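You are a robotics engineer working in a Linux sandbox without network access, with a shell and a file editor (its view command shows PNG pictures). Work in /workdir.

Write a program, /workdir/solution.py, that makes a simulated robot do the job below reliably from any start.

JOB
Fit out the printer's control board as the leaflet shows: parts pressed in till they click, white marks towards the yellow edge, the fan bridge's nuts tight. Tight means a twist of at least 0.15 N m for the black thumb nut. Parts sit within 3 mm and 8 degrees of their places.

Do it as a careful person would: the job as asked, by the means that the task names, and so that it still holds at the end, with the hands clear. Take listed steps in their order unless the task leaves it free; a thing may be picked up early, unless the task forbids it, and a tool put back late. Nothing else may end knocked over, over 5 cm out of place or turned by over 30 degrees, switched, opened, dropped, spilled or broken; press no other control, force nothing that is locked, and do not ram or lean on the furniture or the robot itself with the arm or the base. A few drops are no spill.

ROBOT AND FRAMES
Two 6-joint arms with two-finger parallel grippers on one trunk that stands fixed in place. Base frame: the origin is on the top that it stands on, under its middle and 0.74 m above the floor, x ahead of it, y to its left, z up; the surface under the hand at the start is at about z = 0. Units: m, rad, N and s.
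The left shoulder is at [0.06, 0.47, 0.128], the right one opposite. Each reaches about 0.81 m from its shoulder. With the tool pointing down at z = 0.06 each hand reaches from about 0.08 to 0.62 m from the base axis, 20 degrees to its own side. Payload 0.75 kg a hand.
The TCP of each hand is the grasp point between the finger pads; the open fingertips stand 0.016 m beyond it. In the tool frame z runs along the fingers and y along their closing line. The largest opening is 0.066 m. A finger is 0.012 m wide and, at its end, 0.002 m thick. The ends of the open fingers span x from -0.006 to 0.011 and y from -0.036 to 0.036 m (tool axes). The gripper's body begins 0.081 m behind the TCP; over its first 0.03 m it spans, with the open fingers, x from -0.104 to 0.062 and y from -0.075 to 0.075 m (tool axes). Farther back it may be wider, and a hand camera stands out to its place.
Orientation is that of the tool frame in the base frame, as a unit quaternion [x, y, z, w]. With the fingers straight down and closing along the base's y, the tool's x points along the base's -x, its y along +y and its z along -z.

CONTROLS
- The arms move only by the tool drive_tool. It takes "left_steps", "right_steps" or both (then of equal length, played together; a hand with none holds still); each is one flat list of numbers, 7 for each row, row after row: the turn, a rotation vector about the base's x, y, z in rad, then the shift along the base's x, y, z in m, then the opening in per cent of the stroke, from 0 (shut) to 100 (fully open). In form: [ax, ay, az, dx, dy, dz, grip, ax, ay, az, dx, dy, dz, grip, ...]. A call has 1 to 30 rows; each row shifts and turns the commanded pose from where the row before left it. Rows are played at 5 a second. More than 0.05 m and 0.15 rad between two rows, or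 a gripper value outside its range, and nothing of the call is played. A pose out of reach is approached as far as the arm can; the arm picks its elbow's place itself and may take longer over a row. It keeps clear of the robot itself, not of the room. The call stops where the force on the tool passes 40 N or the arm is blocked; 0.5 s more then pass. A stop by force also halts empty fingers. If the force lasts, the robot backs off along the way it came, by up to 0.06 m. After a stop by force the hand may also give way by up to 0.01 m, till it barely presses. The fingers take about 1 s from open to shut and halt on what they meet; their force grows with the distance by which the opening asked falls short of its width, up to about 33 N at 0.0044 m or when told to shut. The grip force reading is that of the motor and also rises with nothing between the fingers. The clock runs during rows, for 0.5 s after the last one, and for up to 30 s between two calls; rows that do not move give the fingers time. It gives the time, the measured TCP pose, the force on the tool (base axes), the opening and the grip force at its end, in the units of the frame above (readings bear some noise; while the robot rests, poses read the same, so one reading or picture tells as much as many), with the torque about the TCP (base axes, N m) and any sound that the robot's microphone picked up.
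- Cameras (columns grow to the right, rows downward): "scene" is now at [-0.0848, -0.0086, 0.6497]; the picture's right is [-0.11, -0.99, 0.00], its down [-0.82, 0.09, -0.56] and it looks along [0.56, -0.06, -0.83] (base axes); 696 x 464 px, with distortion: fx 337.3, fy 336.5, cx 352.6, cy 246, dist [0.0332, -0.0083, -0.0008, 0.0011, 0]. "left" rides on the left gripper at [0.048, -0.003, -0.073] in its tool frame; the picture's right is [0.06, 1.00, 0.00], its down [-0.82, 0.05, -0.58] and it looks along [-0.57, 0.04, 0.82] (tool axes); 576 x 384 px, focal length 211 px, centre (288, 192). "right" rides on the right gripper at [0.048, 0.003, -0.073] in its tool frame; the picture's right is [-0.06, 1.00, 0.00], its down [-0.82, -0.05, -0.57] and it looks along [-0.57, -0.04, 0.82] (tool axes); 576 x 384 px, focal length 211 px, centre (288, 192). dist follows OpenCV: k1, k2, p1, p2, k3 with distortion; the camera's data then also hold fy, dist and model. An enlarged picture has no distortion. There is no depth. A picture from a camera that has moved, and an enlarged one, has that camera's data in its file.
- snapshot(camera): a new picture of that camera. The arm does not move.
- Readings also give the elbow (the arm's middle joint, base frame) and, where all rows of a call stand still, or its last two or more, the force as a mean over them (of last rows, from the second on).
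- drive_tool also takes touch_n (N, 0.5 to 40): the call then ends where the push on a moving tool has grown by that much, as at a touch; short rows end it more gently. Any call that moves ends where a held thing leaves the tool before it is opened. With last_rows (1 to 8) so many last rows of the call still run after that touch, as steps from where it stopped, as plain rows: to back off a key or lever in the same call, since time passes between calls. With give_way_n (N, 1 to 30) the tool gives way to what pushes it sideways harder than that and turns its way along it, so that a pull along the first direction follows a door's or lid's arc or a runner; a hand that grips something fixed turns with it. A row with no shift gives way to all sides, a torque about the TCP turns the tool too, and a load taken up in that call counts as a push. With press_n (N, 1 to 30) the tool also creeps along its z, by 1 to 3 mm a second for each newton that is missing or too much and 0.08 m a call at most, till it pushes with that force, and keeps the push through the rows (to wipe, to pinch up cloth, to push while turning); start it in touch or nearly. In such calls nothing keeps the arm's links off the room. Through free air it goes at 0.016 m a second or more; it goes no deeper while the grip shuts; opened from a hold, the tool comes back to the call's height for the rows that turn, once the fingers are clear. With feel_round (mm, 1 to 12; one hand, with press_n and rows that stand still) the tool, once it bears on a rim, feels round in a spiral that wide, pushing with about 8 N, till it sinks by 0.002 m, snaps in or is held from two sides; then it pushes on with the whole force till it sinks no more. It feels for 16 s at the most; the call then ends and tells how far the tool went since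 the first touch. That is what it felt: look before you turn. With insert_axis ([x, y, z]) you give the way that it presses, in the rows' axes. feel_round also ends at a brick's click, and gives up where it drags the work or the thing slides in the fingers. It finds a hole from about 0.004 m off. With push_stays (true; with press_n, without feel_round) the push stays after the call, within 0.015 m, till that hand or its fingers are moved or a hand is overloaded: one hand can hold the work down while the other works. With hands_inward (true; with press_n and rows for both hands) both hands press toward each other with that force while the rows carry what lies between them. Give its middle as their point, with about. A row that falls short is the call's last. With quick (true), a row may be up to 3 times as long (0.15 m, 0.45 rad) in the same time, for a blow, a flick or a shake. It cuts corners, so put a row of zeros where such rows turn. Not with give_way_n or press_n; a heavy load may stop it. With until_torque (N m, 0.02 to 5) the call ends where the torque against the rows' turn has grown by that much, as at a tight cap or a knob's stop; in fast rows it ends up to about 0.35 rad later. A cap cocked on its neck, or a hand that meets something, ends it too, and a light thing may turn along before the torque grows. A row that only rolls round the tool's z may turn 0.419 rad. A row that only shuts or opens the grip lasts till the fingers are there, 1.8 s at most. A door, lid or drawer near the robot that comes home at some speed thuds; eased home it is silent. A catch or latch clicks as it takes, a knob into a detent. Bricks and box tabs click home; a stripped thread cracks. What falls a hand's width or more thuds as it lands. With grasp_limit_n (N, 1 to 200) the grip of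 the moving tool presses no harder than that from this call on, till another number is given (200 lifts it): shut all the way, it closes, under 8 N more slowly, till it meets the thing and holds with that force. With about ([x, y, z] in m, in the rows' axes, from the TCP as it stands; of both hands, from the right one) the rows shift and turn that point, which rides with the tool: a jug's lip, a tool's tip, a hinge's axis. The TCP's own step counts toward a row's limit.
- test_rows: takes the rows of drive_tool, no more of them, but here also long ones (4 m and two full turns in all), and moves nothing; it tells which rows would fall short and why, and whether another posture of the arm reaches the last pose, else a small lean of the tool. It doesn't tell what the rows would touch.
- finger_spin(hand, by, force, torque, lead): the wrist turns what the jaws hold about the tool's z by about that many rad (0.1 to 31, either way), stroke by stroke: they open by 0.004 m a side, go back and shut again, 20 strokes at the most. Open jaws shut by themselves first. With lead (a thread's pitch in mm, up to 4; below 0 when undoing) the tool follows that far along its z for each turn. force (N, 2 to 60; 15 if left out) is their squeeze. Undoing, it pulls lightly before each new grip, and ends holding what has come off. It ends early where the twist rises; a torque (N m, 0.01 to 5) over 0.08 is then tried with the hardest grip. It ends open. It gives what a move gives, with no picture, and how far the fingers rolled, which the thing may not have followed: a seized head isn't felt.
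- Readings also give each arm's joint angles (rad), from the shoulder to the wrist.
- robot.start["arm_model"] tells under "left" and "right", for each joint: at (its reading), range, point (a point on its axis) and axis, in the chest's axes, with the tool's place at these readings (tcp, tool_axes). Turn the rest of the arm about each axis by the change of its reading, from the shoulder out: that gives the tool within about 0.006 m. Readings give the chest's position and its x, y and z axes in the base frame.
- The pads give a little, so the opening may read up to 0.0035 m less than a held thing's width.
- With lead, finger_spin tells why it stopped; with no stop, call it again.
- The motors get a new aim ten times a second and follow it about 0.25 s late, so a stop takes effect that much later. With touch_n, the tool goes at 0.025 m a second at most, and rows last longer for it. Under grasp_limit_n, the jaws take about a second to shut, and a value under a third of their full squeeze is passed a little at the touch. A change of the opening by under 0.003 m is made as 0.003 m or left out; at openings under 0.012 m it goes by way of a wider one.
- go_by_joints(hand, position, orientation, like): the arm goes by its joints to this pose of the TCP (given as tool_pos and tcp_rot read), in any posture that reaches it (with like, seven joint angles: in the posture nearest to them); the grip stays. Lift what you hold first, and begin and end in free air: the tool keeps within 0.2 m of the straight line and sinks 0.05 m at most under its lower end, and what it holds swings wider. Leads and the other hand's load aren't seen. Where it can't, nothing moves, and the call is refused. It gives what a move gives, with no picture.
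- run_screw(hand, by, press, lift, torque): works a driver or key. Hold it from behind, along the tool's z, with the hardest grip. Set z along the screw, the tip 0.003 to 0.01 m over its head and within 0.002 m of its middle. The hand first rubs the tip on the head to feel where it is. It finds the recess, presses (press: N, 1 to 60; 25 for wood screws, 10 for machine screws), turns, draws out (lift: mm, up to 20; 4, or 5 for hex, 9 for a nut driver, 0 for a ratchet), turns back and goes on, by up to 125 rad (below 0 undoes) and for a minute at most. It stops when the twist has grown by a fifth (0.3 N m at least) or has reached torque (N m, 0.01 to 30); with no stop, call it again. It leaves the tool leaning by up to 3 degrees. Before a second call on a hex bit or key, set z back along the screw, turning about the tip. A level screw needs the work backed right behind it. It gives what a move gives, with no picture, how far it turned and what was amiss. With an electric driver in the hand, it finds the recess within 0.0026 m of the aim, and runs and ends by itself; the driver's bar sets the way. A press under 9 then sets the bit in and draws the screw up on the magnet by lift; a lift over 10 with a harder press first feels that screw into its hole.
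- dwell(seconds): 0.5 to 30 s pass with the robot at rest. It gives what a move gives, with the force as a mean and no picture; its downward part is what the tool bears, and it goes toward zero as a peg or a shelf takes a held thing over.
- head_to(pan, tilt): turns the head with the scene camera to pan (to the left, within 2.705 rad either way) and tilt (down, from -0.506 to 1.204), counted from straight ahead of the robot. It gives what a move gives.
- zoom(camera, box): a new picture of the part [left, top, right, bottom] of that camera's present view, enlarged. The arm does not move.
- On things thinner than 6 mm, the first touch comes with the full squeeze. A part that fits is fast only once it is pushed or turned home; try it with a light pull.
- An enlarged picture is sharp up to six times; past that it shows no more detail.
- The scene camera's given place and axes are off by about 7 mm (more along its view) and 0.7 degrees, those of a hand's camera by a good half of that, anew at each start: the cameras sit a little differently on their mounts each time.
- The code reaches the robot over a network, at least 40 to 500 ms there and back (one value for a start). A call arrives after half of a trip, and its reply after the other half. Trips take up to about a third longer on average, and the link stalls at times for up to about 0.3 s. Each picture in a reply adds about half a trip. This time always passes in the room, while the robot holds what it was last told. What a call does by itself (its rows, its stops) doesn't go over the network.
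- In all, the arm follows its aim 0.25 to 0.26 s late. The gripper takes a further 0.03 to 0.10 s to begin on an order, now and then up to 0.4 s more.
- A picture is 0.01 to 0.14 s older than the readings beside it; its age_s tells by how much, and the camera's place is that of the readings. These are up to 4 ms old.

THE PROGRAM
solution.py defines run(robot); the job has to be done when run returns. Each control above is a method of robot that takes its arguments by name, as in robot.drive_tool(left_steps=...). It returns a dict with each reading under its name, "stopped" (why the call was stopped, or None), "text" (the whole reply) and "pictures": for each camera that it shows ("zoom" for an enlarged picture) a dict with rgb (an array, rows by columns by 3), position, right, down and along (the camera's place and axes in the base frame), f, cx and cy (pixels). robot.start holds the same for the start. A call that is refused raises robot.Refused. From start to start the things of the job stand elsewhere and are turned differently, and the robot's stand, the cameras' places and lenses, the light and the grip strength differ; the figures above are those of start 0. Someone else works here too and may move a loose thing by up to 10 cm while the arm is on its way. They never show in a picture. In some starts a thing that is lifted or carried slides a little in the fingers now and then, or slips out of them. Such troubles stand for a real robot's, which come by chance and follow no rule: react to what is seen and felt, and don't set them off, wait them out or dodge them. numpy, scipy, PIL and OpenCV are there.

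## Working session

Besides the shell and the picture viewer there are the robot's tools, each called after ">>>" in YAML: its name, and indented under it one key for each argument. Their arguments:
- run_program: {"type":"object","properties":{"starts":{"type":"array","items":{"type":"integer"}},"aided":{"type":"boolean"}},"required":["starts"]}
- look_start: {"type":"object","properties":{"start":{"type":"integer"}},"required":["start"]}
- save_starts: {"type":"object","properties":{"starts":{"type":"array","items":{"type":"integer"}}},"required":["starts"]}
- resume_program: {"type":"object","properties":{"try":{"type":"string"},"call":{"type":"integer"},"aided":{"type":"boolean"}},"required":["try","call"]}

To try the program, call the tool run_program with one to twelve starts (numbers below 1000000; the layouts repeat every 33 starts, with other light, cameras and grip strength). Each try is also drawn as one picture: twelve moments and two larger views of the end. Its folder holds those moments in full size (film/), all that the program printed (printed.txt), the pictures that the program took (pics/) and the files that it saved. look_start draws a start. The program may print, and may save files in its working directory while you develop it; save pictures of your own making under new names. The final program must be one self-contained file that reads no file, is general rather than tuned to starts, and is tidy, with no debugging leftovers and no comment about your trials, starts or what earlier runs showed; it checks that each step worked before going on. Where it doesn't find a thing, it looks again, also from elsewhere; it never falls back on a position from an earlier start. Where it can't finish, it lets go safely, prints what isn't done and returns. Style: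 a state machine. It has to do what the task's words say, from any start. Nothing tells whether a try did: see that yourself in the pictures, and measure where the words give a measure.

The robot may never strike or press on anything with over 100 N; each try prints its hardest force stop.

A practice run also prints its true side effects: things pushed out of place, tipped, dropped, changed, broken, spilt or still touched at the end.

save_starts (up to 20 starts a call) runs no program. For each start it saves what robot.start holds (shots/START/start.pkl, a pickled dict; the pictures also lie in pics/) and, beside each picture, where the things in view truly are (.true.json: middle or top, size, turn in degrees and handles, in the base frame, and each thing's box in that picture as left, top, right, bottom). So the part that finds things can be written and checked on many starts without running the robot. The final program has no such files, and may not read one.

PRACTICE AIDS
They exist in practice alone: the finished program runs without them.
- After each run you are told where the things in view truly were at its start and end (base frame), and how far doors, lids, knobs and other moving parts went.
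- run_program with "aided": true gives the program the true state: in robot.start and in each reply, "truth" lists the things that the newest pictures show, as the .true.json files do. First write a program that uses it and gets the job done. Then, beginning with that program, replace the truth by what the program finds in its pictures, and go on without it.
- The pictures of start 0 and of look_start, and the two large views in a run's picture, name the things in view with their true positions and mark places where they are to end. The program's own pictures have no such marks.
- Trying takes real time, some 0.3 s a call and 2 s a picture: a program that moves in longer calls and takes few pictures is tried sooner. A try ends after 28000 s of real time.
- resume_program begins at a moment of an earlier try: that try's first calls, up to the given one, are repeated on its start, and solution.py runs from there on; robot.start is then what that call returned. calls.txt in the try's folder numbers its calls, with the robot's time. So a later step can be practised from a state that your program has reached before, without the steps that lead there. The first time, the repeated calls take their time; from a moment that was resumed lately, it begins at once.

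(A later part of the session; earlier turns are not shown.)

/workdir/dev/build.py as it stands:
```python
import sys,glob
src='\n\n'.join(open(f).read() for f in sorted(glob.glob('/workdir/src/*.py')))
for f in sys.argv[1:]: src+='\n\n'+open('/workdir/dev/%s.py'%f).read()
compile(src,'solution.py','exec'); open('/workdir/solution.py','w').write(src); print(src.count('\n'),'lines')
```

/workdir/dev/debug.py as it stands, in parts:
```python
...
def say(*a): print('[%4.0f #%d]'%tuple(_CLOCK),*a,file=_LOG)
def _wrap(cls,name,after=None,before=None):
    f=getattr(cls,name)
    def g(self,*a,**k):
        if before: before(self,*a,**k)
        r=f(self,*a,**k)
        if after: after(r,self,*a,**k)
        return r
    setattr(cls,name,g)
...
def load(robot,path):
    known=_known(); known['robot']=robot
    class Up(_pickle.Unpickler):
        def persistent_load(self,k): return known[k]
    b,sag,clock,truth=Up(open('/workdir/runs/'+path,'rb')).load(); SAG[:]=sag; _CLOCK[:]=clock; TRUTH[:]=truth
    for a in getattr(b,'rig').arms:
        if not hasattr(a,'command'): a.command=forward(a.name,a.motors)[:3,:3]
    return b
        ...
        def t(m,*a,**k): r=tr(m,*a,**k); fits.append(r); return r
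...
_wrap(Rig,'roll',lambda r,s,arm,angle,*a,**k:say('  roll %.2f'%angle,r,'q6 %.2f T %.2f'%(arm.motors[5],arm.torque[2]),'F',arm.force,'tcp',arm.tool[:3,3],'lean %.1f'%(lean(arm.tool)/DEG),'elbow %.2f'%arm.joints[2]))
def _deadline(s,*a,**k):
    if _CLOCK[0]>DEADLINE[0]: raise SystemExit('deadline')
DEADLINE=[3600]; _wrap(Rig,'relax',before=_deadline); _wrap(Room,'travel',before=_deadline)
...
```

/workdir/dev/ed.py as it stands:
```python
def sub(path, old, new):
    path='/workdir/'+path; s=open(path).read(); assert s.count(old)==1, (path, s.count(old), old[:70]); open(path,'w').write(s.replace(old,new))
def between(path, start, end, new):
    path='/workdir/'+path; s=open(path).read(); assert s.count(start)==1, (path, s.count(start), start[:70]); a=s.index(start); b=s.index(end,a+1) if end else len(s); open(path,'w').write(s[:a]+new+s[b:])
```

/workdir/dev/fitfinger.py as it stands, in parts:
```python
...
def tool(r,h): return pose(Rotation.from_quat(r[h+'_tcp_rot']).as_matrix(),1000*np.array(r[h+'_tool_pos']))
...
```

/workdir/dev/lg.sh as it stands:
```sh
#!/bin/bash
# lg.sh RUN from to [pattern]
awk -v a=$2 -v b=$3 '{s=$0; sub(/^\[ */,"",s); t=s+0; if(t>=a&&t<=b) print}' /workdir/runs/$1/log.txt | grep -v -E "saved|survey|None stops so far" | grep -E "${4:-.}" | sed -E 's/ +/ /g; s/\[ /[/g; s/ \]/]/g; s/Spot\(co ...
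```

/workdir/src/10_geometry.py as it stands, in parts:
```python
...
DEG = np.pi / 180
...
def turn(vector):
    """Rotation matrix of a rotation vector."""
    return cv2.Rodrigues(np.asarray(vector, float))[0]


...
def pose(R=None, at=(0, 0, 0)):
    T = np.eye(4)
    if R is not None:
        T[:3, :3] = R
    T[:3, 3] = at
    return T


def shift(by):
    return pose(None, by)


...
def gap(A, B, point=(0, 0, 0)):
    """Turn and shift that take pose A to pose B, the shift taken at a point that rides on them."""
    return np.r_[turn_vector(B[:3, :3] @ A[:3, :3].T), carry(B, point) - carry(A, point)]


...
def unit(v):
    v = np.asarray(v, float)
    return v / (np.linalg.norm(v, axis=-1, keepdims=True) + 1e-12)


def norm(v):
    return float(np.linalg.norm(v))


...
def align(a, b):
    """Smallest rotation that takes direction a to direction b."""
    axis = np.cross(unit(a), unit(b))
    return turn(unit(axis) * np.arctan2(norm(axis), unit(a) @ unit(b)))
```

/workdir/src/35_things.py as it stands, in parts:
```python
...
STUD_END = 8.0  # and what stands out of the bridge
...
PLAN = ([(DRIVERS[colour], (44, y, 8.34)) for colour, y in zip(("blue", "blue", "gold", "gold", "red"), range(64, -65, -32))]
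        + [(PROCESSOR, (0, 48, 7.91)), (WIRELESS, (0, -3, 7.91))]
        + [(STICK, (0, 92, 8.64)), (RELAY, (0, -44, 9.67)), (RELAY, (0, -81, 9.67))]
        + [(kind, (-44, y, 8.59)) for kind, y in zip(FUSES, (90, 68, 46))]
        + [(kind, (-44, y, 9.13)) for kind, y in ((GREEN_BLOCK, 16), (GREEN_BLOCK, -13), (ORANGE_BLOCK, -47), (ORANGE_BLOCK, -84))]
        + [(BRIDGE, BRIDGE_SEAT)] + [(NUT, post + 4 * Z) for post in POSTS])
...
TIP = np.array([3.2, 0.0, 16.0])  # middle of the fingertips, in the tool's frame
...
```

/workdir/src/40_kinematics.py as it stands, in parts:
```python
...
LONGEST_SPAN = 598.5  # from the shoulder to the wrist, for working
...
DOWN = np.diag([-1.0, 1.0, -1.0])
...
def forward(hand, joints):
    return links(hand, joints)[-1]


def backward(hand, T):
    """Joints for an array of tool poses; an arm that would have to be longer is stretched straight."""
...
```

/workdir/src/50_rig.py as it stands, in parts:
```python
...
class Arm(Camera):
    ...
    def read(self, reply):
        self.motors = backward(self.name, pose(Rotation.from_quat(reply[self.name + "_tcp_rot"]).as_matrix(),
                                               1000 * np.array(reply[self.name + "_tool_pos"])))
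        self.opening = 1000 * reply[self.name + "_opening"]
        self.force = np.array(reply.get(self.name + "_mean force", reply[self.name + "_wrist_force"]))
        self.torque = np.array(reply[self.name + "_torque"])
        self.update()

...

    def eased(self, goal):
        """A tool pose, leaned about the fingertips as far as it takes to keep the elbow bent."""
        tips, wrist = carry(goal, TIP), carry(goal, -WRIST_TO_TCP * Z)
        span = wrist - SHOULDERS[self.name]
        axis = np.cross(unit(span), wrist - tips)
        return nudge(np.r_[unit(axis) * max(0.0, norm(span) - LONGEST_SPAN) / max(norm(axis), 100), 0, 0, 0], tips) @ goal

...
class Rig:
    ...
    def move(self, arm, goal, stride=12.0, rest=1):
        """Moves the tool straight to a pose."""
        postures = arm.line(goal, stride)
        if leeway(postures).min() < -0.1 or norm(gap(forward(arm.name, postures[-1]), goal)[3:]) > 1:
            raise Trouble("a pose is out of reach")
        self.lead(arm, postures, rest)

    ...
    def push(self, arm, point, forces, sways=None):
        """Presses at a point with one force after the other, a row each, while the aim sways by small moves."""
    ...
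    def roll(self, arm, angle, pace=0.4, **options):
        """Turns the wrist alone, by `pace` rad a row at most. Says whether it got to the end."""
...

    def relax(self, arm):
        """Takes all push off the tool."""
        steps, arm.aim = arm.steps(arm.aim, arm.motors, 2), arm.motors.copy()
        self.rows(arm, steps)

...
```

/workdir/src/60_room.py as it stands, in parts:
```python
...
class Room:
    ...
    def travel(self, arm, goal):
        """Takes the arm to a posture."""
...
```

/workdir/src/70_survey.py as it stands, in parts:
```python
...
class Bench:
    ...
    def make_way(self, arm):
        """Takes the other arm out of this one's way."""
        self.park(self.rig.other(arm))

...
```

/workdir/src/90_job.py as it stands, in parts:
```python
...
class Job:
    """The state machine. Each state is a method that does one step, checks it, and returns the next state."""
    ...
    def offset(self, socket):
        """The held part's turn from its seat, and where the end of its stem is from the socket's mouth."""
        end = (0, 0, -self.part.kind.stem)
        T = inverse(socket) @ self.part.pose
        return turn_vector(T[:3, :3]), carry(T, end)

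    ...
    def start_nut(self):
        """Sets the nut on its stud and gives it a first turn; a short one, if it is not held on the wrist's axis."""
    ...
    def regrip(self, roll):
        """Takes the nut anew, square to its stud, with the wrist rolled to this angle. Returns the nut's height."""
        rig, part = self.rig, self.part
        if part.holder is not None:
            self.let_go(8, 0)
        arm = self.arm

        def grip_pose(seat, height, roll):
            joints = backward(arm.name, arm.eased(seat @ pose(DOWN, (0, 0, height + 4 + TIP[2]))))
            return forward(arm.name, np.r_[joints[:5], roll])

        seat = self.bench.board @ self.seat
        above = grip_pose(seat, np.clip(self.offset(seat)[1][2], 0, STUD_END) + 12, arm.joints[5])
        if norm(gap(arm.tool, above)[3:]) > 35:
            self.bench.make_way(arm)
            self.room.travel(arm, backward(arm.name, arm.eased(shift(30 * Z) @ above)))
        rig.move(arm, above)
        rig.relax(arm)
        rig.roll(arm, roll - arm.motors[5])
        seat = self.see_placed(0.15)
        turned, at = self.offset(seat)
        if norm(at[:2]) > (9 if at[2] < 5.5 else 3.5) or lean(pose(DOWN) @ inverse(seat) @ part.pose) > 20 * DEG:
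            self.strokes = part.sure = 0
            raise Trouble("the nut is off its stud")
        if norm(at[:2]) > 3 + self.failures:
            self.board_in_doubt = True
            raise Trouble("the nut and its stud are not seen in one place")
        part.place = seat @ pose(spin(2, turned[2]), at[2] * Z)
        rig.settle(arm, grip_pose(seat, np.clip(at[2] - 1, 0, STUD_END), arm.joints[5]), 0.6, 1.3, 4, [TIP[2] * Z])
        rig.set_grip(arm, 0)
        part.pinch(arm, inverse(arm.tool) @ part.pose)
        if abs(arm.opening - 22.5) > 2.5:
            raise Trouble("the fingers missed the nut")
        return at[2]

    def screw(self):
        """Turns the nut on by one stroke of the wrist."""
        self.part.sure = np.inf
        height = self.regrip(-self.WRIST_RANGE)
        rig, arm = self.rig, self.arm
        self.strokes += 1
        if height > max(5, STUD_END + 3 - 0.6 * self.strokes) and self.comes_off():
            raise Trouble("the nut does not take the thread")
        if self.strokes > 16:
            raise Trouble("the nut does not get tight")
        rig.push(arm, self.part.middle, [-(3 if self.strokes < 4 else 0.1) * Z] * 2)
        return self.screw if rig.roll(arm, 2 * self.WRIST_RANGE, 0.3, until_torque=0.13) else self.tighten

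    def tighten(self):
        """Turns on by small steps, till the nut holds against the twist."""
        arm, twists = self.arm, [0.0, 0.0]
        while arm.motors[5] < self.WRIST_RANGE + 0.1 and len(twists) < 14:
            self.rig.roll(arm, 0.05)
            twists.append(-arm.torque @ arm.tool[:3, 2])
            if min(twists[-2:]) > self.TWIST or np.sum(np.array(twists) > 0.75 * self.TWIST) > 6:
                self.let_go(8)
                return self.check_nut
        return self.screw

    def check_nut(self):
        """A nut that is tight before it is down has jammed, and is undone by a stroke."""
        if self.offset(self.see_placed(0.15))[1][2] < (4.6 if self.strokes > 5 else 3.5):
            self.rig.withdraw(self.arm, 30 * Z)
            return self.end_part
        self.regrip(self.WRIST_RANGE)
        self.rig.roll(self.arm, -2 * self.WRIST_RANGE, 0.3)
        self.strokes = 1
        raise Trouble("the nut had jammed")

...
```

```bash
cd /workdir && dev/lg.sh 042_start85 765 850; echo; dev/lg.sh 042_start85 955 1000; echo; dev/lg.sh 042_start86 225 256
```

```text
[766 #441] push 9 F [6.15 -12.14 14.17] turn [0.27 -0.92 -0.38] end [0.17 0.69 -2.73] open 19.4
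[768 #442] push 14 F [5.84 -13. 15.7] turn [0.41 -1.07 -0.2] end [0.16 0.83 -2.99] open 19.4
[769 #443] push 18 F [6.04 -14.66 19.04] turn [0.64 -1.35 -0.33] end [0.07 1.19 -3.35] open 19.4
[770 #444] push 22 F [5.95 -14.72 20.77] turn [1.62 -1.4 -0.48] end [-0.15 3.98 -6.2] open 19.6
[774 #448] risen False by -0.1 of 2.1 e 0.82
[776 #450] risen False by -0.0 of 8.5 e 0.81
[776 #450] lifted True [-0.72 5.45 8.49]
[776 #451] watch left wireless module OK e 0.58 c 0.99 seen 160 sure 237 turned 6.3 side 1.8 depth -0.8 (raw +0.3 0.5deg) sd 1.1
[776 #451] sight e 0.82 seen 363 board off [0.04 0.02 -0.04] [-1.04 0.5 -1.73] => turn [-4.18 -1.51 -0.36] end [-0.48 2.01 9.06]
[779 #453] settled True [0.21 -0.23 -0.03 -0.08 0.04 0.94]
[785 #458] push 4 F [-1.33 1.47 6.95] turn [0.31 -0.29 -0.] end [-0.13 1.31 -3.52] open 19.4
[785 #458] landed
[785 #459] watch left wireless module OK e 0.56 c 0.98 seen 159 sure 237 turned 0.4 side 0.1 depth -0.1 (raw +0.0 0.5deg) sd 1.1
[785 #459] sight e 0.83 seen 341 board off [0.08 -0.03 0.04] [-0.9 0.25 -1.49] => turn [-0.03 -0.55 -0.17] end [-0.16 1.44 -3.66]
[787 #460] push 9 F [1.02 -3.15 12.82] turn [0.47 -0.42 -0.4] end [-0.22 1.93 -4.74] open 19.4
[788 #461] push 14 F [3.17 -7.59 18.64] turn [0.7 -0.68 -0.38] end [-0.21 1.7 -5.81] open 19.4
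[789 #462] push 18 F [3.97 -10.52 22.09] turn [0.86 -0.68 -0.38] end [-0.2 1.86 -6.32] open 19.4
[791 #463] push 22 F [6.45 -15.14 31.12] turn [0.77 -0.92 -0.39] end [-0.01 2.12 -6.66] open 19.4
[792 #464] reply drive_tool stopped in row 3 (left hand): the force on the tool passed its limit at 40 N (the readings are from after the stop); the commanded pose is now
[792 #464] push 25 F [7.53 -17.17 34.71] turn [0.83 -1.33 -0.38] end [-0.24 2.32 -6.57] open 19.4
[796 #468] risen False by -0.1 of 0.8 e 0.76
[798 #470] risen False by -0.1 of 4.8 e 0.83
[798 #470] lifted True [-1.13 2.15 4.78]
[798 #471] watch left wireless module OK e 0.52 c 0.99 seen 161 sure 237 turned 0.3 side 0.0 depth -0.1 (raw +0.0 0.2deg) sd 1.0
[798 #471] sight e 0.84 seen 377 board off [0.14 -0.13 -0.15] [-0.34 0.74 -1.66] => turn [1. -0.96 -0.08] end [-0.05 0.1 5.01]
[806 #478] settled False [-0.13 -0.47 -0.06 -1.3 0.71 1.4]
[812 #483] push 4 F [2.54 -5.43 11.53] turn [-0.18 -0.17 -0.02] end [0.1 -1.14 -4.05] open 19.4
[812 #483] landed
[812 #484] watch left wireless module OK e 0.53 c 0.98 seen 161 sure 237 turned 6.2 side 0.1 depth -0.7 (raw -0.0 1.2deg) sd 0.8
[812 #484] sight e 0.83 seen 319 board off [0.18 -0.03 -0.09] [-0.52 0.57 -1.46] => turn [-6.41 -0.2 -0.24] end [0.25 -1.94 -3.53]
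[814 #485] push 9 F [1.59 -4.86 10.39] turn [0.38 -1.14 0.23] end [0.16 2.57 -6.37] open 19.4
[818 #489] risen False by -0.3 of 8.2 e 0.82
[818 #489] lifted True [0.87 1.71 8.2]
[818 #490] watch left wireless module OK e 0.49 c 0.98 seen 168 sure 237 turned 5.8 side 0.1 depth -0.6 (raw +0.1 0.4deg) sd 0.7
[818 #490] sight e 0.81 seen 409 board off [0.12 -0.04 -0.21] [-0.5 1.95 -1.81] => turn [-6.09 -1.6 0.36] end [0.89 -0.46 9.21]
[818 #490] TROUBLE a pose is out of reach
[818 #490] STATE recover wireless module cpu 47
[823 #493] STATE inspect wireless module cpu 47
[823 #494] watch left wireless module OK e 0.68 c 0.97 seen 166 sure 237 turned 0.4 side 0.3 depth -0.5 (raw -1.1 0.3deg) sd 1.9
[823 #494] next grasp (5.6) z [-0.87 0. 0.5] y [0. -1. 0.] tip [1.12 0. 1.6] w 25.8 c 4.62 | held z [-0.01 0.08 -1.] y [-1. -0.01 0.01] tip [0.22 3.12 -0.57] w 20.6 c 0.0
[823 #494] STATE hand_over wireless module cpu 47
[823 #494] meeting [179.87 146.48 144.84] [-0.61 0.18 2.48 -1.71 1.49 0.89]
[840 #499] watch left wireless module OK e 0.56 c 0.82 seen 163 sure 237 turned 1.0 side 0.2 depth -0.4 (raw +0.2 1.1deg) sd 1.7
[840 #499] hands e 0.59 seen 136 [-0.28 0.18 -0.27] [-3.09 -0.08 -3.02] sd [0.85 0.47 0.7]
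[840 #500] watch right wireless module OK e 0.66 c 0.82 seen 396 sure 237 turned 1.1 side 2.4 depth 2.2 (raw -0.2 0.3deg) sd 0.7
[842 #501] settled True [-0.1 -0.25 -0.47 0.63 0.41 0.23]
[844 #502] settled True [-0.04 0.16 0.17 0.47 -0.41 -0.6]
[845 #503] grip right 0.0 -> 24.7
[846 #504] grip left 29.6 -> 29.3
[849 #505] STATE inspect wireless module cpu 48
[849 #506] watch right wireless module OK e 0.73 c 0.79 seen 405 sure 237 turned 1.1 side 0.2 depth -0.1 (raw -1.1 0.0deg) sd 0.9
[849 #506] next grasp (3.6) z [0. -0.26 -0.97] y [-1. 0. 0.] tip [0. -0.25 1.31] w 20.6 c 2.56 | held z [-0.87 0.01 0.49] y [-0.01 -1. 0.01] tip [1.49 -0.07 1.07] w 25.9 
[849 #506] STATE hand_over wireless module cpu 48

[955 #574] push 4 F [1.48 4.8 5.08] turn [0.06 0.48 0.43] end [0.55 -0.47 -3.4] open 15.8
[955 #574] landed
[955 #575] watch right stick OK e 0.55 c 0.85 seen 89 sure 0 turned 0.0 side 0.1 depth 0.1 (raw -0.1 1.3deg) sd 0.7
[955 #575] sight e 0.78 seen 444 board off [-0.11 0.07 -0.3] [-0.71 0.26 -2.64] => turn [0.23 0.6 0.52] end [0.67 -0.62 -3.77]
[957 #576] push 9 F [5.1 10.78 10.96] turn [0.57 1.12 0.66] end [0.85 -0.32 -4.37] open 15.8
[958 #577] push 14 F [5.19 12.09 15.17] turn [0.9 1.47 0.76] end [0.81 0.25 -5.06] open 15.8
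[960 #578] push 18 F [5.53 12.13 19.82] turn [1.23 1.52 1.] end [0.72 1.4 -5.7] open 15.8
[961 #579] push 22 F [6.13 13.52 25.81] turn [1.97 1.32 1.19] end [0.52 5.41 -8.05] open 16.0
[963 #582] risen False by -0.2 of -2.3 e 0.76
[965 #584] risen False by -0.3 of 1.8 e 0.71
[967 #586] risen False by -0.2 of 8.5 e 0.72
[967 #586] lifted True [1.69 6.02 8.54]
[967 #587] watch right stick OK e 0.49 c 0.74 seen 94 sure 0 turned 11.0 side 0.7 depth -0.8 (raw +0.1 0.2deg) sd 0.7
[967 #587] sight e 0.71 seen 567 board off [-0.21 0.03 -0.22] [-0.68 0.15 -3.02] => turn [-8.61 1.11 0.86] end [1.95 3.31 9.1]
[973 #591] settled True [0.21 0.04 -0.21 -0.17 -0.19 1.63]
[978 #596] push 4 F [0.89 2.73 11.1] turn [0.35 -0.22 0.33] end [0.67 2.61 -4.23] open 16.0
[978 #596] landed
[978 #597] watch right stick OK e 0.63 c 0.92 seen 77 sure 0 turned 10.8 side 2.0 depth -0.4 (raw -0.1 0.1deg) sd 1.0
[978 #597] sight e 0.73 seen 375 board off [0.06 -0.17 -0.18] [-0.81 0.95 -1.36] => turn [-10.17 -0.74 0.3] end [0.57 -1.35 -3.91]
[980 #598] push 9 F [3.19 7.28 6.77] turn [-0. 1.91 -1.05] end [0.73 7.97 -8.16] open 16.0
[984 #602] risen False by -1.8 of 3.0 e 0.82
[986 #604] risen False by -1.6 of 7.7 e 0.82
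[986 #604] lifted True [-0.89 7.68 7.71]
[986 #605] watch right stick OK e 0.56 c 0.88 seen 38 sure 0 turned 22.4 side 2.2 depth -1.8 (raw +0.2 0.3deg) sd 0.8
[986 #605] sight e 0.81 seen 326 board off [-0.22 -0.24 -0.08] [-0.77 -0.29 -3.07] => turn [-24.72 2.49 0.05] end [-0.72 2.09 11.47]
[986 #605] TROUBLE a pose is out of reach
[986 #605] STATE recover stick cpu 54
[991 #608] STATE inspect stick cpu 54
[991 #609] watch right stick OK e 0.59 c 0.92 seen 39 sure 0 turned 0.3 side 0.1 depth -0.1 (raw -0.1 0.1deg) sd 1.9
[991 #609] next grasp (3.2) None | held z [-0.03 0.4 -0.92] y [1. 0.02 -0.02] tip [-0.52 3.31 4.34] w 17.0 c 0.00
[991 #609] STATE insert stick cpu 54

[226 #133] push 9 F [4.81 -10.84 13.48] turn [0.67 -2.03 -0.98] end [-0.17 1.01 -2.67] open 12.7
[228 #134] push 14 F [5.4 -12.83 16.88] turn [1.53 -1.87 -0.94] end [-0.28 3.85 -4.48] open 12.9
[231 #138] risen False by 0.1 of 7.4 e 0.60
[231 #138] lifted True [0.67 3.7 7.39]
[231 #139] watch left blue driver OK e 0.68 c 0.94 seen 215 sure 422 turned 12.4 side 2.4 depth 0.7 (raw +0.1 0.0deg) sd 0.9
[231 #139] sight e 0.62 seen 451 board off [0.19 0. 0.] [-0.18 0.39 -0.18] => turn [-11.38 -1.59 -0.98] end [0.64 -1.16 9.16]
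[241 #146] settled False [-0.33 -0.05 -0.11 -0.09 2.22 -3.13]
[246 #150] push 4 F [6.1 -11.05 9.59] turn [-0.31 -0.7 0.04] end [-0.35 0.34 -2.38] open 12.7
[246 #150] landed
[246 #151] watch left blue driver OK e 0.58 c 0.95 seen 195 sure 422 turned 1.4 side 0.2 depth 0.1 (raw -0.1 0.4deg) sd 0.9
[246 #151] sight e 0.70 seen 432 board off [0.22 -0.02 0.06] [-0.02 0.4 -0.33] => turn [-1.69 -0.74 -0.13] end [-0.49 -0.17 -2.1]
[248 #152] push 9 F [0.74 -4.06 9.1] turn [0.62 -1.29 -0.05] end [-0.47 1.97 -3.44] open 12.7
[249 #153] push 14 F [3.05 -7.64 15.8] turn [0.44 -1.41 0.18] end [-0.18 3.5 -4.85] open 12.7
[253 #156] lifted True [2.59 3.16 5.6]
[253 #157] watch left blue driver OK e 0.71 c 0.97 seen 178 sure 422 turned 11.7 side 2.4 depth 0.1 (raw +0.2 0.0deg) sd 1.0
[253 #157] sight e 0.69 seen 449 board off [0.11 -0.12 0.01] [-0.19 0.41 -0.13] => turn [-11.81 -1.47 -0.07] end [2.57 -1.02 7.13]
[253 #157] TROUBLE a pose is out of reach
[253 #157] STATE recover blue driver cpu 15
```

```bash
cd /workdir && dev/lg.sh 042_start75 1240 1300; echo; dev/lg.sh 042_start86 1420 1640 "examine|locate|first|watch|grip|TROUBLE|settled|afloat|STATE (pick|insert|begin)"
```

```text
[1243 #736] push 4 F [0.27 -2.26 5.99] turn [-0.53 -0.24 -0.13] end [0.28 -0.25 -2.] open 3.8
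[1243 #736] landed
[1243 #737] watch left blue fuse OK e 0.61 c 1.00 seen 43 sure 0 turned 0.1 side 0.1 depth -0.0 (raw -0.1 0.1deg) sd 0.9
[1243 #737] sight e 0.80 seen 392 board off [0.12 -0.04 0.26] [0.48 -0.01 -0.41] => turn [-0.55 -0.09 -0.17] end [0.2 0.01 -2.23]
[1245 #738] push 9 F [2.29 -4.85 13.85] turn [-0.09 -0.11 -0.08] end [0.46 0.22 -5.17] open 3.8
[1246 #739] reply drive_tool None heard: snap
[1246 #739] push 14 F [2.07 -6.59 15.35] turn [-0.31 0.01 -0.33] end [0.69 -0.08 -8.43] open 3.8
[1246 #739] STATE release blue fuse cpu 61
[1248 #741] grip left 10.0 -> 9.7
[1250 #742] STATE check blue fuse cpu 61
[1250 #743] watch left blue fuse OK e 0.57 c 0.96 seen 56 sure 0 turned 0.4 side 0.4 depth -0.2 (raw -0.2 0.1deg) sd 1.0
[1250 #743] placed e 0.79 [0.47 0.19 -0.07] [0.57 -0.42 -7.81] board [338.34 4.51]
[1250 #743] sits [0.47 0.19 -0.07] [0.59 -0.48 -1.16]
[1252 #744] STATE begin_part yellow fuse cpu 62
[1252 #744] STATE find yellow fuse cpu 62
[1252 #744] STATE pick yellow fuse cpu 62
[1252 #744] first grasp right z [0. -1. 0.] y [1. 0. 0.] tip [0. -1.7 6.28] w 19.0 c 0.33 lean 1 slant 0
[1266 #748] watch right yellow fuse OK e 0.74 c 0.98 seen 137 sure 0 turned 0.5 side 1.2 depth 0.2 (raw +0.2 0.5deg) sd 1.0
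[1266 #748] afloat 3.0 -> 1.6
[1267 #749] settled True [-0.33 0.06 0.26 0.08 0.04 0.13]
[1268 #750] settled True [0.25 -0.03 -0.36 -0.42 -0.01 0.12]
[1270 #752] reply drive_tool stopped in row 1 (right hand): the force on the tool passed its limit at 46 N (the readings are from after the stop); the commanded pose is n
[1270 #752] grip right 0.0 -> 25.1
[1271 #753] grip right 31.0 -> 30.6
[1273 #754] TROUBLE the yellow fuse was missed
[1273 #754] STATE recover yellow fuse cpu 62
[1275 #756] STATE find yellow fuse cpu 62
[1278 #758] look around [112.53 -300.28 10.]
[1278 #758] examine 'gold', ([108.22, -292.81, 10.]), area=224.0)
[1282 #761] locate yellow fuse e 0.70 c 0.98 seen 143 score 407 [109.61 -296.12 5.04] tilt 88
[1282 #761] STATE pick yellow fuse cpu 63
[1282 #761] first grasp right z [0. 1. 0.] y [1. 0. 0.] tip [0. 1.7 6.28] w 19.0 c 1.02 lean 2 slant 0
[1291 #764] watch right yellow fuse OK e 0.84 c 0.99 seen 109 sure 0 turned 1.2 side 1.4 depth -0.7 (raw -0.3 0.2deg) sd 1.0
[1291 #764] afloat 3.3 -> 1.7
[1292 #765] settled True [-0.01 -0.13 0.18 0.91 -0.26 0.87]
[1297 #769] settled True [-0.06 0.47 -0.5 0.16 -0.42 -0.75]
[1298 #770] grip right 0.0 -> 17.8
[1300 #771] STATE inspect yellow fuse cpu 63
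[1300 #772] watch right yellow fuse OK e 0.89 c 0.98 seen 92 sure 0 turned 2.8 side 0.2 depth 0.0 (raw -0.3 0.4deg) sd 0.9
[1300 #772] next grasp (1.1) z [0. 0. -1.] y [0. 1. 0.] tip [-0. 0. 8.35] w 5.0 c 0.12 | held z [-0. 1. 0.05] y [1. 0. -0.] tip [0.02 0.68 6.33] w 19.0 c 0.00
[1300 #772] STATE hand_over yellow fuse cpu 63
[1300 #772] meeting [156.48 -141.62 112.96] [0.78 -0.07 2.57 1.69 0.98 1.04]

[1423 #905] grip right 10.0 -> 9.7
[1425 #907] watch right yellow fuse OK e 0.46 c 0.99 seen 57 sure 0 turned 1.0 side 0.4 depth -0.3 (raw -0.2 0.2deg) sd 1.1
[1425 #907] watch right yellow fuse OK e 0.71 c 0.98 seen 56 sure 0 turned 0.7 side 0.5 depth -1.4 (raw -2.0 0.5deg) sd 1.1
[1427 #908] STATE begin_part green terminal block cpu 56
[1427 #908] examine 'green', ([196.93, -482.38, 10.]), area=476.0)
[1432 #911] locate green terminal block e 0.80 c 0.98 seen 115 score 548 [198.31 -483.19 8.52] tilt 91
[1432 #911] STATE pick green terminal block cpu 56
[1432 #911] first grasp right z [-0.71 0. -0.71] y [0. -1. 0.] tip [-1.35 0. 10.63] w 15.0 c 1.29 lean 46 slant 0
[1438 #914] watch right green terminal block OK e 0.75 c 0.96 seen 134 sure 166 turned 0.7 side 1.9 depth 1.3 (raw +0.6 0.1deg) sd 0.9
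[1438 #914] afloat -0.2 -> -0.1
[1441 #916] settled False [-0.05 0.5 -0.01 -0.61 1.32 -0.55]
[1444 #920] settled False [-0.12 0.58 -0.04 -0.44 1.04 -15.4]
[1446 #921] grip right 0.0 -> 0.0
[1447 #922] grip right 27.0 -> 27.0
[1448 #923] TROUBLE the green terminal block was missed
[1453 #927] examine 'green', ([305.59, -470.43, 10.]), area=559.0)
[1458 #930] locate green terminal block e 0.75 c 0.97 seen 115 score 540 [300.05 -465.44 16.03] tilt 91
[1458 #930] STATE pick green terminal block cpu 57
[1458 #930] first grasp right z [-0.97 0. -0.26] y [0. -1. 0.] tip [-2.03 0. 13.53] w 15.0 c 0.30 lean 16 slant 0
[1463 #933] watch right green terminal block OK e 0.78 c 0.99 seen 77 sure 102 turned 0.4 side 0.1 depth 0.2 (raw -0.0 0.6deg) sd 1.1
[1463 #933] afloat 0.1 -> 0.1
[1463 #933] settled True [0.18 0.89 -0.25 0.09 -0.02 -2.46]
[1469 #937] settled True [0.08 -0.27 0.27 -0.47 -0.61 -0.92]
[1470 #938] grip right 0.0 -> 14.1
[1472 #940] watch right green terminal block OK e 0.89 c 0.99 seen 75 sure 257 turned 0.8 side 0.4 depth 0.1 (raw +1.1 0.4deg) sd 0.9
[1488 #945] watch right green terminal block OK e 0.79 c 0.97 seen 78 sure 257 turned 0.8 side 0.3 depth 0.1 (raw -0.1 0.9deg) sd 0.9
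[1488 #946] watch left green terminal block OK e 0.79 c 0.95 seen 66 sure 257 turned 1.1 side 1.3 depth 0.1 (raw -0.9 0.3deg) sd 0.6
[1491 #948] settled True [0.11 0.1 0.17 0.87 -0.02 -0.33]
[1494 #950] settled True [0.14 0.19 -0.32 0.42 0.49 0.28]
[1495 #951] grip left 0.0 -> 11.8
[1496 #952] grip right 24.3 -> 24.1
[1498 #954] watch left green terminal block OK e 0.79 c 0.83 seen 76 sure 257 turned 0.5 side 0.6 depth -0.1 (raw -1.0 0.4deg) sd 0.8
[1513 #959] watch left green terminal block OK e 0.62 c 0.75 seen 75 sure 257 turned 0.2 side 0.1 depth -0.0 (raw -0.2 3.8deg) sd 0.8
[1513 #960] watch right green terminal block OK e 0.70 c 0.74 seen 137 sure 257 turned 0.7 side 1.0 depth -0.3 (raw +0.0 0.1deg) sd 0.8
[1515 #961] settled True [0.03 -0.17 -0.23 -0.37 0.47 0.01]
[1518 #963] settled True [0.27 0.16 0.18 0.15 -0.57 0.28]
[1519 #964] grip right 0.0 -> 11.8
[1520 #965] grip left 22.0 -> 21.9
[1522 #967] watch right green terminal block OK e 0.75 c 0.63 seen 137 sure 257 turned 1.4 side 0.7 depth -0.0 (raw -0.1 0.1deg) sd 1.0
[1522 #967] STATE insert green terminal block cpu 58
[1536 #971] watch right green terminal block OK e 0.61 c 0.99 seen 138 sure 257 turned 0.3 side 0.0 depth -0.0 (raw -0.0 0.2deg) sd 1.0
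[1541 #975] settled True [-0.23 0.07 -0.28 -0.22 0.29 -0.21]
[1545 #980] watch right green terminal block OK e 0.61 c 0.99 seen 128 sure 257 turned 0.1 side 0.0 depth 0.0 (raw +0.0 0.2deg) sd 1.0
[1551 #984] grip right 18.0 -> 17.9
[1553 #986] watch right green terminal block OK e 0.61 c 0.99 seen 128 sure 257 turned 0.8 side 0.1 depth -0.0 (raw -0.0 0.1deg) sd 1.0
[1555 #987] STATE begin_part green terminal block cpu 59
[1555 #987] examine 'green', ([475.34, -76.34, 10.]), area=119.0)
[1569 #1000] examine 'green', ([196.89, -482.39, 10.]), area=476.0)
[1575 #1003] locate green terminal block e 0.77 c 0.98 seen 107 score 544 [198.94 -483.05 8.56] tilt 90
[1575 #1003] STATE pick green terminal block cpu 61
[1575 #1003] first grasp right z [-0.71 0. -0.71] y [0. -1. 0.] tip [-1.35 0. 10.63] w 15.0 c 1.24 lean 45 slant 0
[1582 #1006] watch right green terminal block OK e 0.75 c 0.96 seen 134 sure 170 turned 1.0 side 2.6 depth 1.7 (raw +0.4 0.4deg) sd 0.9
[1582 #1006] afloat -0.3 -> -0.2
[1583 #1007] settled True [0.19 0.05 0.67 0.16 0.32 -0.65]
[1587 #1011] settled False [0.29 0.1 0.63 0.39 0. -15.29]
[1588 #1012] grip right 0.0 -> 0.0
[1589 #1013] grip right 27.0 -> 26.8
[1591 #1014] TROUBLE the green terminal block was missed
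[1595 #1018] examine 'green', ([197.83, -484.76, 10.]), area=369.0)
[1598 #1021] locate green terminal block e 0.78 c 0.99 seen 114 score 543 [198.06 -483.94 7.21] tilt 91
[1598 #1021] STATE pick green terminal block cpu 62
[1598 #1021] first grasp right z [-0.71 0. -0.71] y [0. -1. 0.] tip [-1.35 0. 10.63] w 15.0 c 2.13 lean 45 slant 0
[1605 #1024] watch right green terminal block OK e 0.78 c 0.96 seen 134 sure 171 turned 0.7 side 2.5 depth 0.8 (raw +0.6 0.2deg) sd 0.9
[1605 #1024] afloat -0.4 -> -0.2
[1607 #1026] settled False [-0.59 -0.29 -0.5 -1.46 0.53 -4.72]
[1610 #1030] settled False [-0.51 0.08 -0.29 -1. 0.63 -18.8]
[1612 #1031] grip right 0.0 -> 0.0
[1613 #1032] grip right 27.0 -> 27.0
[1614 #1033] TROUBLE the green terminal block was missed
[1619 #1037] examine 'green', ([196.49, -481.94, 10.]), area=363.732)
[1622 #1040] locate green terminal block e 0.71 c 0.97 seen 150 score 463 [197.42 -483.1 6.98] tilt 90
[1622 #1040] STATE pick green terminal block cpu 63
[1622 #1040] first grasp right z [-0.71 0. -0.71] y [0. 1. 0.] tip [0.42 0. 12.4] w 15.0 c 2.33 lean 45 slant -14
[1630 #1043] watch right green terminal block OK e 0.76 c 0.95 seen 149 sure 283 turned 1.0 side 1.3 depth -0.2 (raw +0.2 0.2deg) sd 1.0
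[1630 #1043] afloat 0.1 -> 0.1
[1631 #1044] settled True [0.17 0.14 -0.08 -0.22 0.61 0.27]
[1636 #1048] settled False [-0.29 0.15 0.52 0.44 1.08 0.57]
[1638 #1050] grip right 0.0 -> 14.8
[1640 #1052] watch right green terminal block OK e 0.74 c 0.74 seen 116 sure 283 turned 4.1 side 0.4 depth 0.1 (raw +1.7 1.9deg) sd 1.0
```

```bash
cd /workdir && cat dev/x7.py; ls runs/042_start83/ | tr '\n' ' '; grep -n "saved" runs/042_start83/log.txt | tail -5; grep -n "saved" runs/042_start86/log.txt | tail -7; cat > /tmp/e.py <<'EOF'
exec(open('/workdir/dev/ed.py').read())
R='src/50_rig.py'; J='src/90_job.py'
sub(R,'''    def eased(self, goal):
        """A tool pose, leaned about the fingertips as far as it takes to keep the elbow bent."""''','''    def eased(self, goal, spare=0.0):
        """A tool pose, leaned about the fingertips as far as it takes to keep the elbow bent, with some mm of reach to spare."""''')
sub(R,'max(0.0, norm(span) - LONGEST_SPAN)','max(0.0, norm(span) + spare - LONGEST_SPAN)')
sub(R,'''    def relax(self, arm):''','''    def wind(self, arm, angle):
        """Rolls the free hand to a wrist angle. If the tool wobbles in that, the axis for further rolls is put right."""
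        before, by = arm.tool[:3, 2], angle - arm.motors[5]
        self.roll(arm, by)
        axis, wobble = arm.command[:, 2], arm.tool[:3, 2] - before
        if abs(arm.motors[5] - angle) < 0.1:
            arm.command = align(axis, unit(axis + (wobble - turn(by * axis) @ wobble) / (2.3 - 2 * np.cos(by)))) @ arm.command

    def relax(self, arm):''')
sub(J,'''        arm = self.arm

        def grip_pose(seat, height, roll):
            joints = backward(arm.name, arm.eased(seat @ pose(DOWN, (0, 0, height + 4 + TIP[2]))))
            return forward(arm.name, np.r_[joints[:5], roll])

        seat = self.bench.board @ self.seat
        above = grip_pose(seat, np.clip(self.offset(seat)[1][2], 0, STUD_END) + 12, arm.joints[5])
        if norm(gap(arm.tool, above)[3:]) > 35:
            self.bench.make_way(arm)
            self.room.travel(arm, backward(arm.name, arm.eased(shift(30 * Z) @ above)))
        rig.move(arm, above)
        rig.relax(arm)
        rig.roll(arm, roll - arm.motors[5])
''','''        arm = self.arm
        arm.grip = 40

        def grip_pose(seat, height, spare=0):
            joints = backward(arm.name, arm.eased(seat @ pose(DOWN, (0, 0, height + 4 + TIP[2])), spare))
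            return forward(arm.name, np.r_[joints[:5], arm.joints[5]])

        seat = self.bench.board @ self.seat
        above = grip_pose(seat, np.clip(self.offset(seat)[1][2], 0, STUD_END) + 12, 9)
        if norm(gap(arm.tool, above)[3:]) > 35:
            self.bench.make_way(arm)
            self.room.travel(arm, backward(arm.name, arm.eased(shift(30 * Z) @ above)))
        rig.move(arm, above)
        rig.relax(arm)
        rig.wind(arm, roll)
''')
sub(J,'np.clip(at[2] - 1, 0, STUD_END), arm.joints[5]), 0.6, 1.3, 4, [TIP[2] * Z])','np.clip(at[2] - 1, 0, STUD_END)), 0.6, 1.3, 7, [TIP[2] * Z])')
sub(J,'rig.roll(arm, 2 * self.WRIST_RANGE, 0.3, until_torque=0.13)','rig.roll(arm, self.WRIST_RANGE - arm.motors[5], 0.3, until_torque=0.13)')
sub(J,'''        """Turns on by small steps, till the nut holds against the twist."""
        arm, twists = self.arm, [0.0, 0.0]
''','''        """Turns on by small steps, till the nut holds against the twist; a push keeps the board from turning along."""
        arm, twists = self.arm, [0.0, 0.0]
        self.rig.push(arm, self.part.middle, [-6 * Z] * 2)
''')
sub(J,'self.rig.roll(self.arm, -2 * self.WRIST_RANGE, 0.3)','self.rig.roll(self.arm, -self.WRIST_RANGE - self.arm.motors[5], 0.3)')
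sub('dev/debug.py',"def _deadline(","_TW=[0]; _wrap(Rig,'wind',lambda r,s,arm,a:say('  wobble %.1f'%(norm(arm.tool[:3,2]-_TW[0])/DEG)),lambda s,arm,a:_TW.__setitem__(0,arm.tool[:3,2]))\ndef _deadline(")
EOF
python3 /tmp/e.py; grep -n "def align" -A8 src/10_geometry.py
```

```text
def run(robot):
    job=Job(robot); job.MOST_FAILURES=5; DEADLINE[0]=900
    job.todo=[PLAN[k] for k in (17,18,19)]
    job.run(job.clear_view)
calls.pkl calls.txt film film.png log.txt pics pics.pkl printed.txt solution.py state_0.pkl state_1.pkl state_10.pkl state_11.pkl state_12.pkl state_13.pkl state_14.pkl state_15.pkl state_16.pkl state_17.pkl state_18.pkl state_2.pkl state_3.pkl state_4.pkl state_5.pkl state_6.pkl state_7.pkl state_8.pkl state_9.pkl state_insert0.pkl state_insert1.pkl state_insert10.pkl state_insert11.pkl state_insert12.pkl state_insert13.pkl state_insert14.pkl state_insert15.pkl state_insert16.pkl state_insert2.pkl state_insert3.pkl state_insert4.pkl state_insert5.pkl state_insert6.pkl state_insert7.pkl state_insert8.pkl state_insert9.pkl state_lay_bridge17.pkl state_start_nut18.pkl state_tighten18.pkl 976:[1971 #1055] saved lay_bridge17
992:[1998 #1075] saved 18
1025:[2077 #1117] saved start_nut18
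1083:[2198 #1195] saved tighten18
1126:[2272 #1245] saved tighten18
1098:[2014 #1273] saved start_nut18
1165:[2142 #1355] saved tighten18
1174:[2151 #1363] saved 19
1190:[2173 #1378] saved start_nut19
1266:[2331 #1484] saved tighten19
1290:[2356 #1508] saved tighten19
1302:[2368 #1519] saved 20
111:def align(a, b):
112-    """Smallest rotation that takes direction a to direction b."""
113-    axis = np.cross(unit(a), unit(b))
114-    return turn(unit(axis) * np.arctan2(norm(axis), unit(a) @ unit(b)))
115-
116-
```

```bash
cd /workdir && python3 - <<'EOF'
import json,glob
for s in range(33):
    f=glob.glob(f'shots/{s}/pics/*scene*.true.json')[0]; T=json.load(open(f)); T=T.get('things',T) if isinstance(T,dict) else T
    print(s,[ (t['name'][:6],t['centre'][1]) for t in T if t['name'] in('fan bridge',)],end='; ')
EOF
cat > dev/x8.py <<'EOF'
def _skew(s):
    if not hasattr(s,'_sk'):
        s._sk=1
        for a in s.rig.arms: a.command=turn(np.array([1.5,1.2,0])*DEG)@a.command
_wrap(Job,'start_nut',before=_skew); Job.start_nut.__name__='start_nut'
def run(robot):
    job=Job(robot); job.MOST_FAILURES=6; DEADLINE[0]=1100
    job.todo=[PLAN[k] for k in (17,18,19)]
    job.run(job.clear_view); say('END')
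EOF
python3 dev/build.py debug x8
```

```text
0 [('fan br', 0.245)]; 1 [('fan br', 0.27)]; 2 [('fan br', 0.279)]; 3 [('fan br', 0.245)]; 4 [('fan br', 0.232)]; 5 [('fan br', 0.409)]; 6 [('fan br', 0.293)]; 7 [('fan br', 0.245)]; 8 [('fan br', 0.245)]; 9 [('fan br', 0.245)]; 10 [('fan br', 0.045)]; 11 [('fan br', 0.245)]; 12 [('fan br', 0.145)]; 13 [('fan br', 0.245)]; 14 [('fan br', 0.445)]; 15 [('fan br', 0.308)]; 16 [('fan br', 0.295)]; 17 [('fan br', 0.345)]; 18 [('fan br', 0.245)]; 19 [('fan br', 0.231)]; 20 [('fan br', 0.145)]; 21 [('fan br', 0.33)]; 22 [('fan br', 0.195)]; 23 [('fan br', 0.145)]; 24 [('fan br', 0.145)]; 25 [('fan br', 0.095)]; 26 [('fan br', 0.245)]; 27 [('fan br', 0.145)]; 28 [('fan br', 0.245)]; 29 [('fan br', 0.245)]; 30 [('fan br', 0.245)]; 31 [('fan br', 0.195)]; 32 [('fan br', 0.145)]; 3214 lines
```

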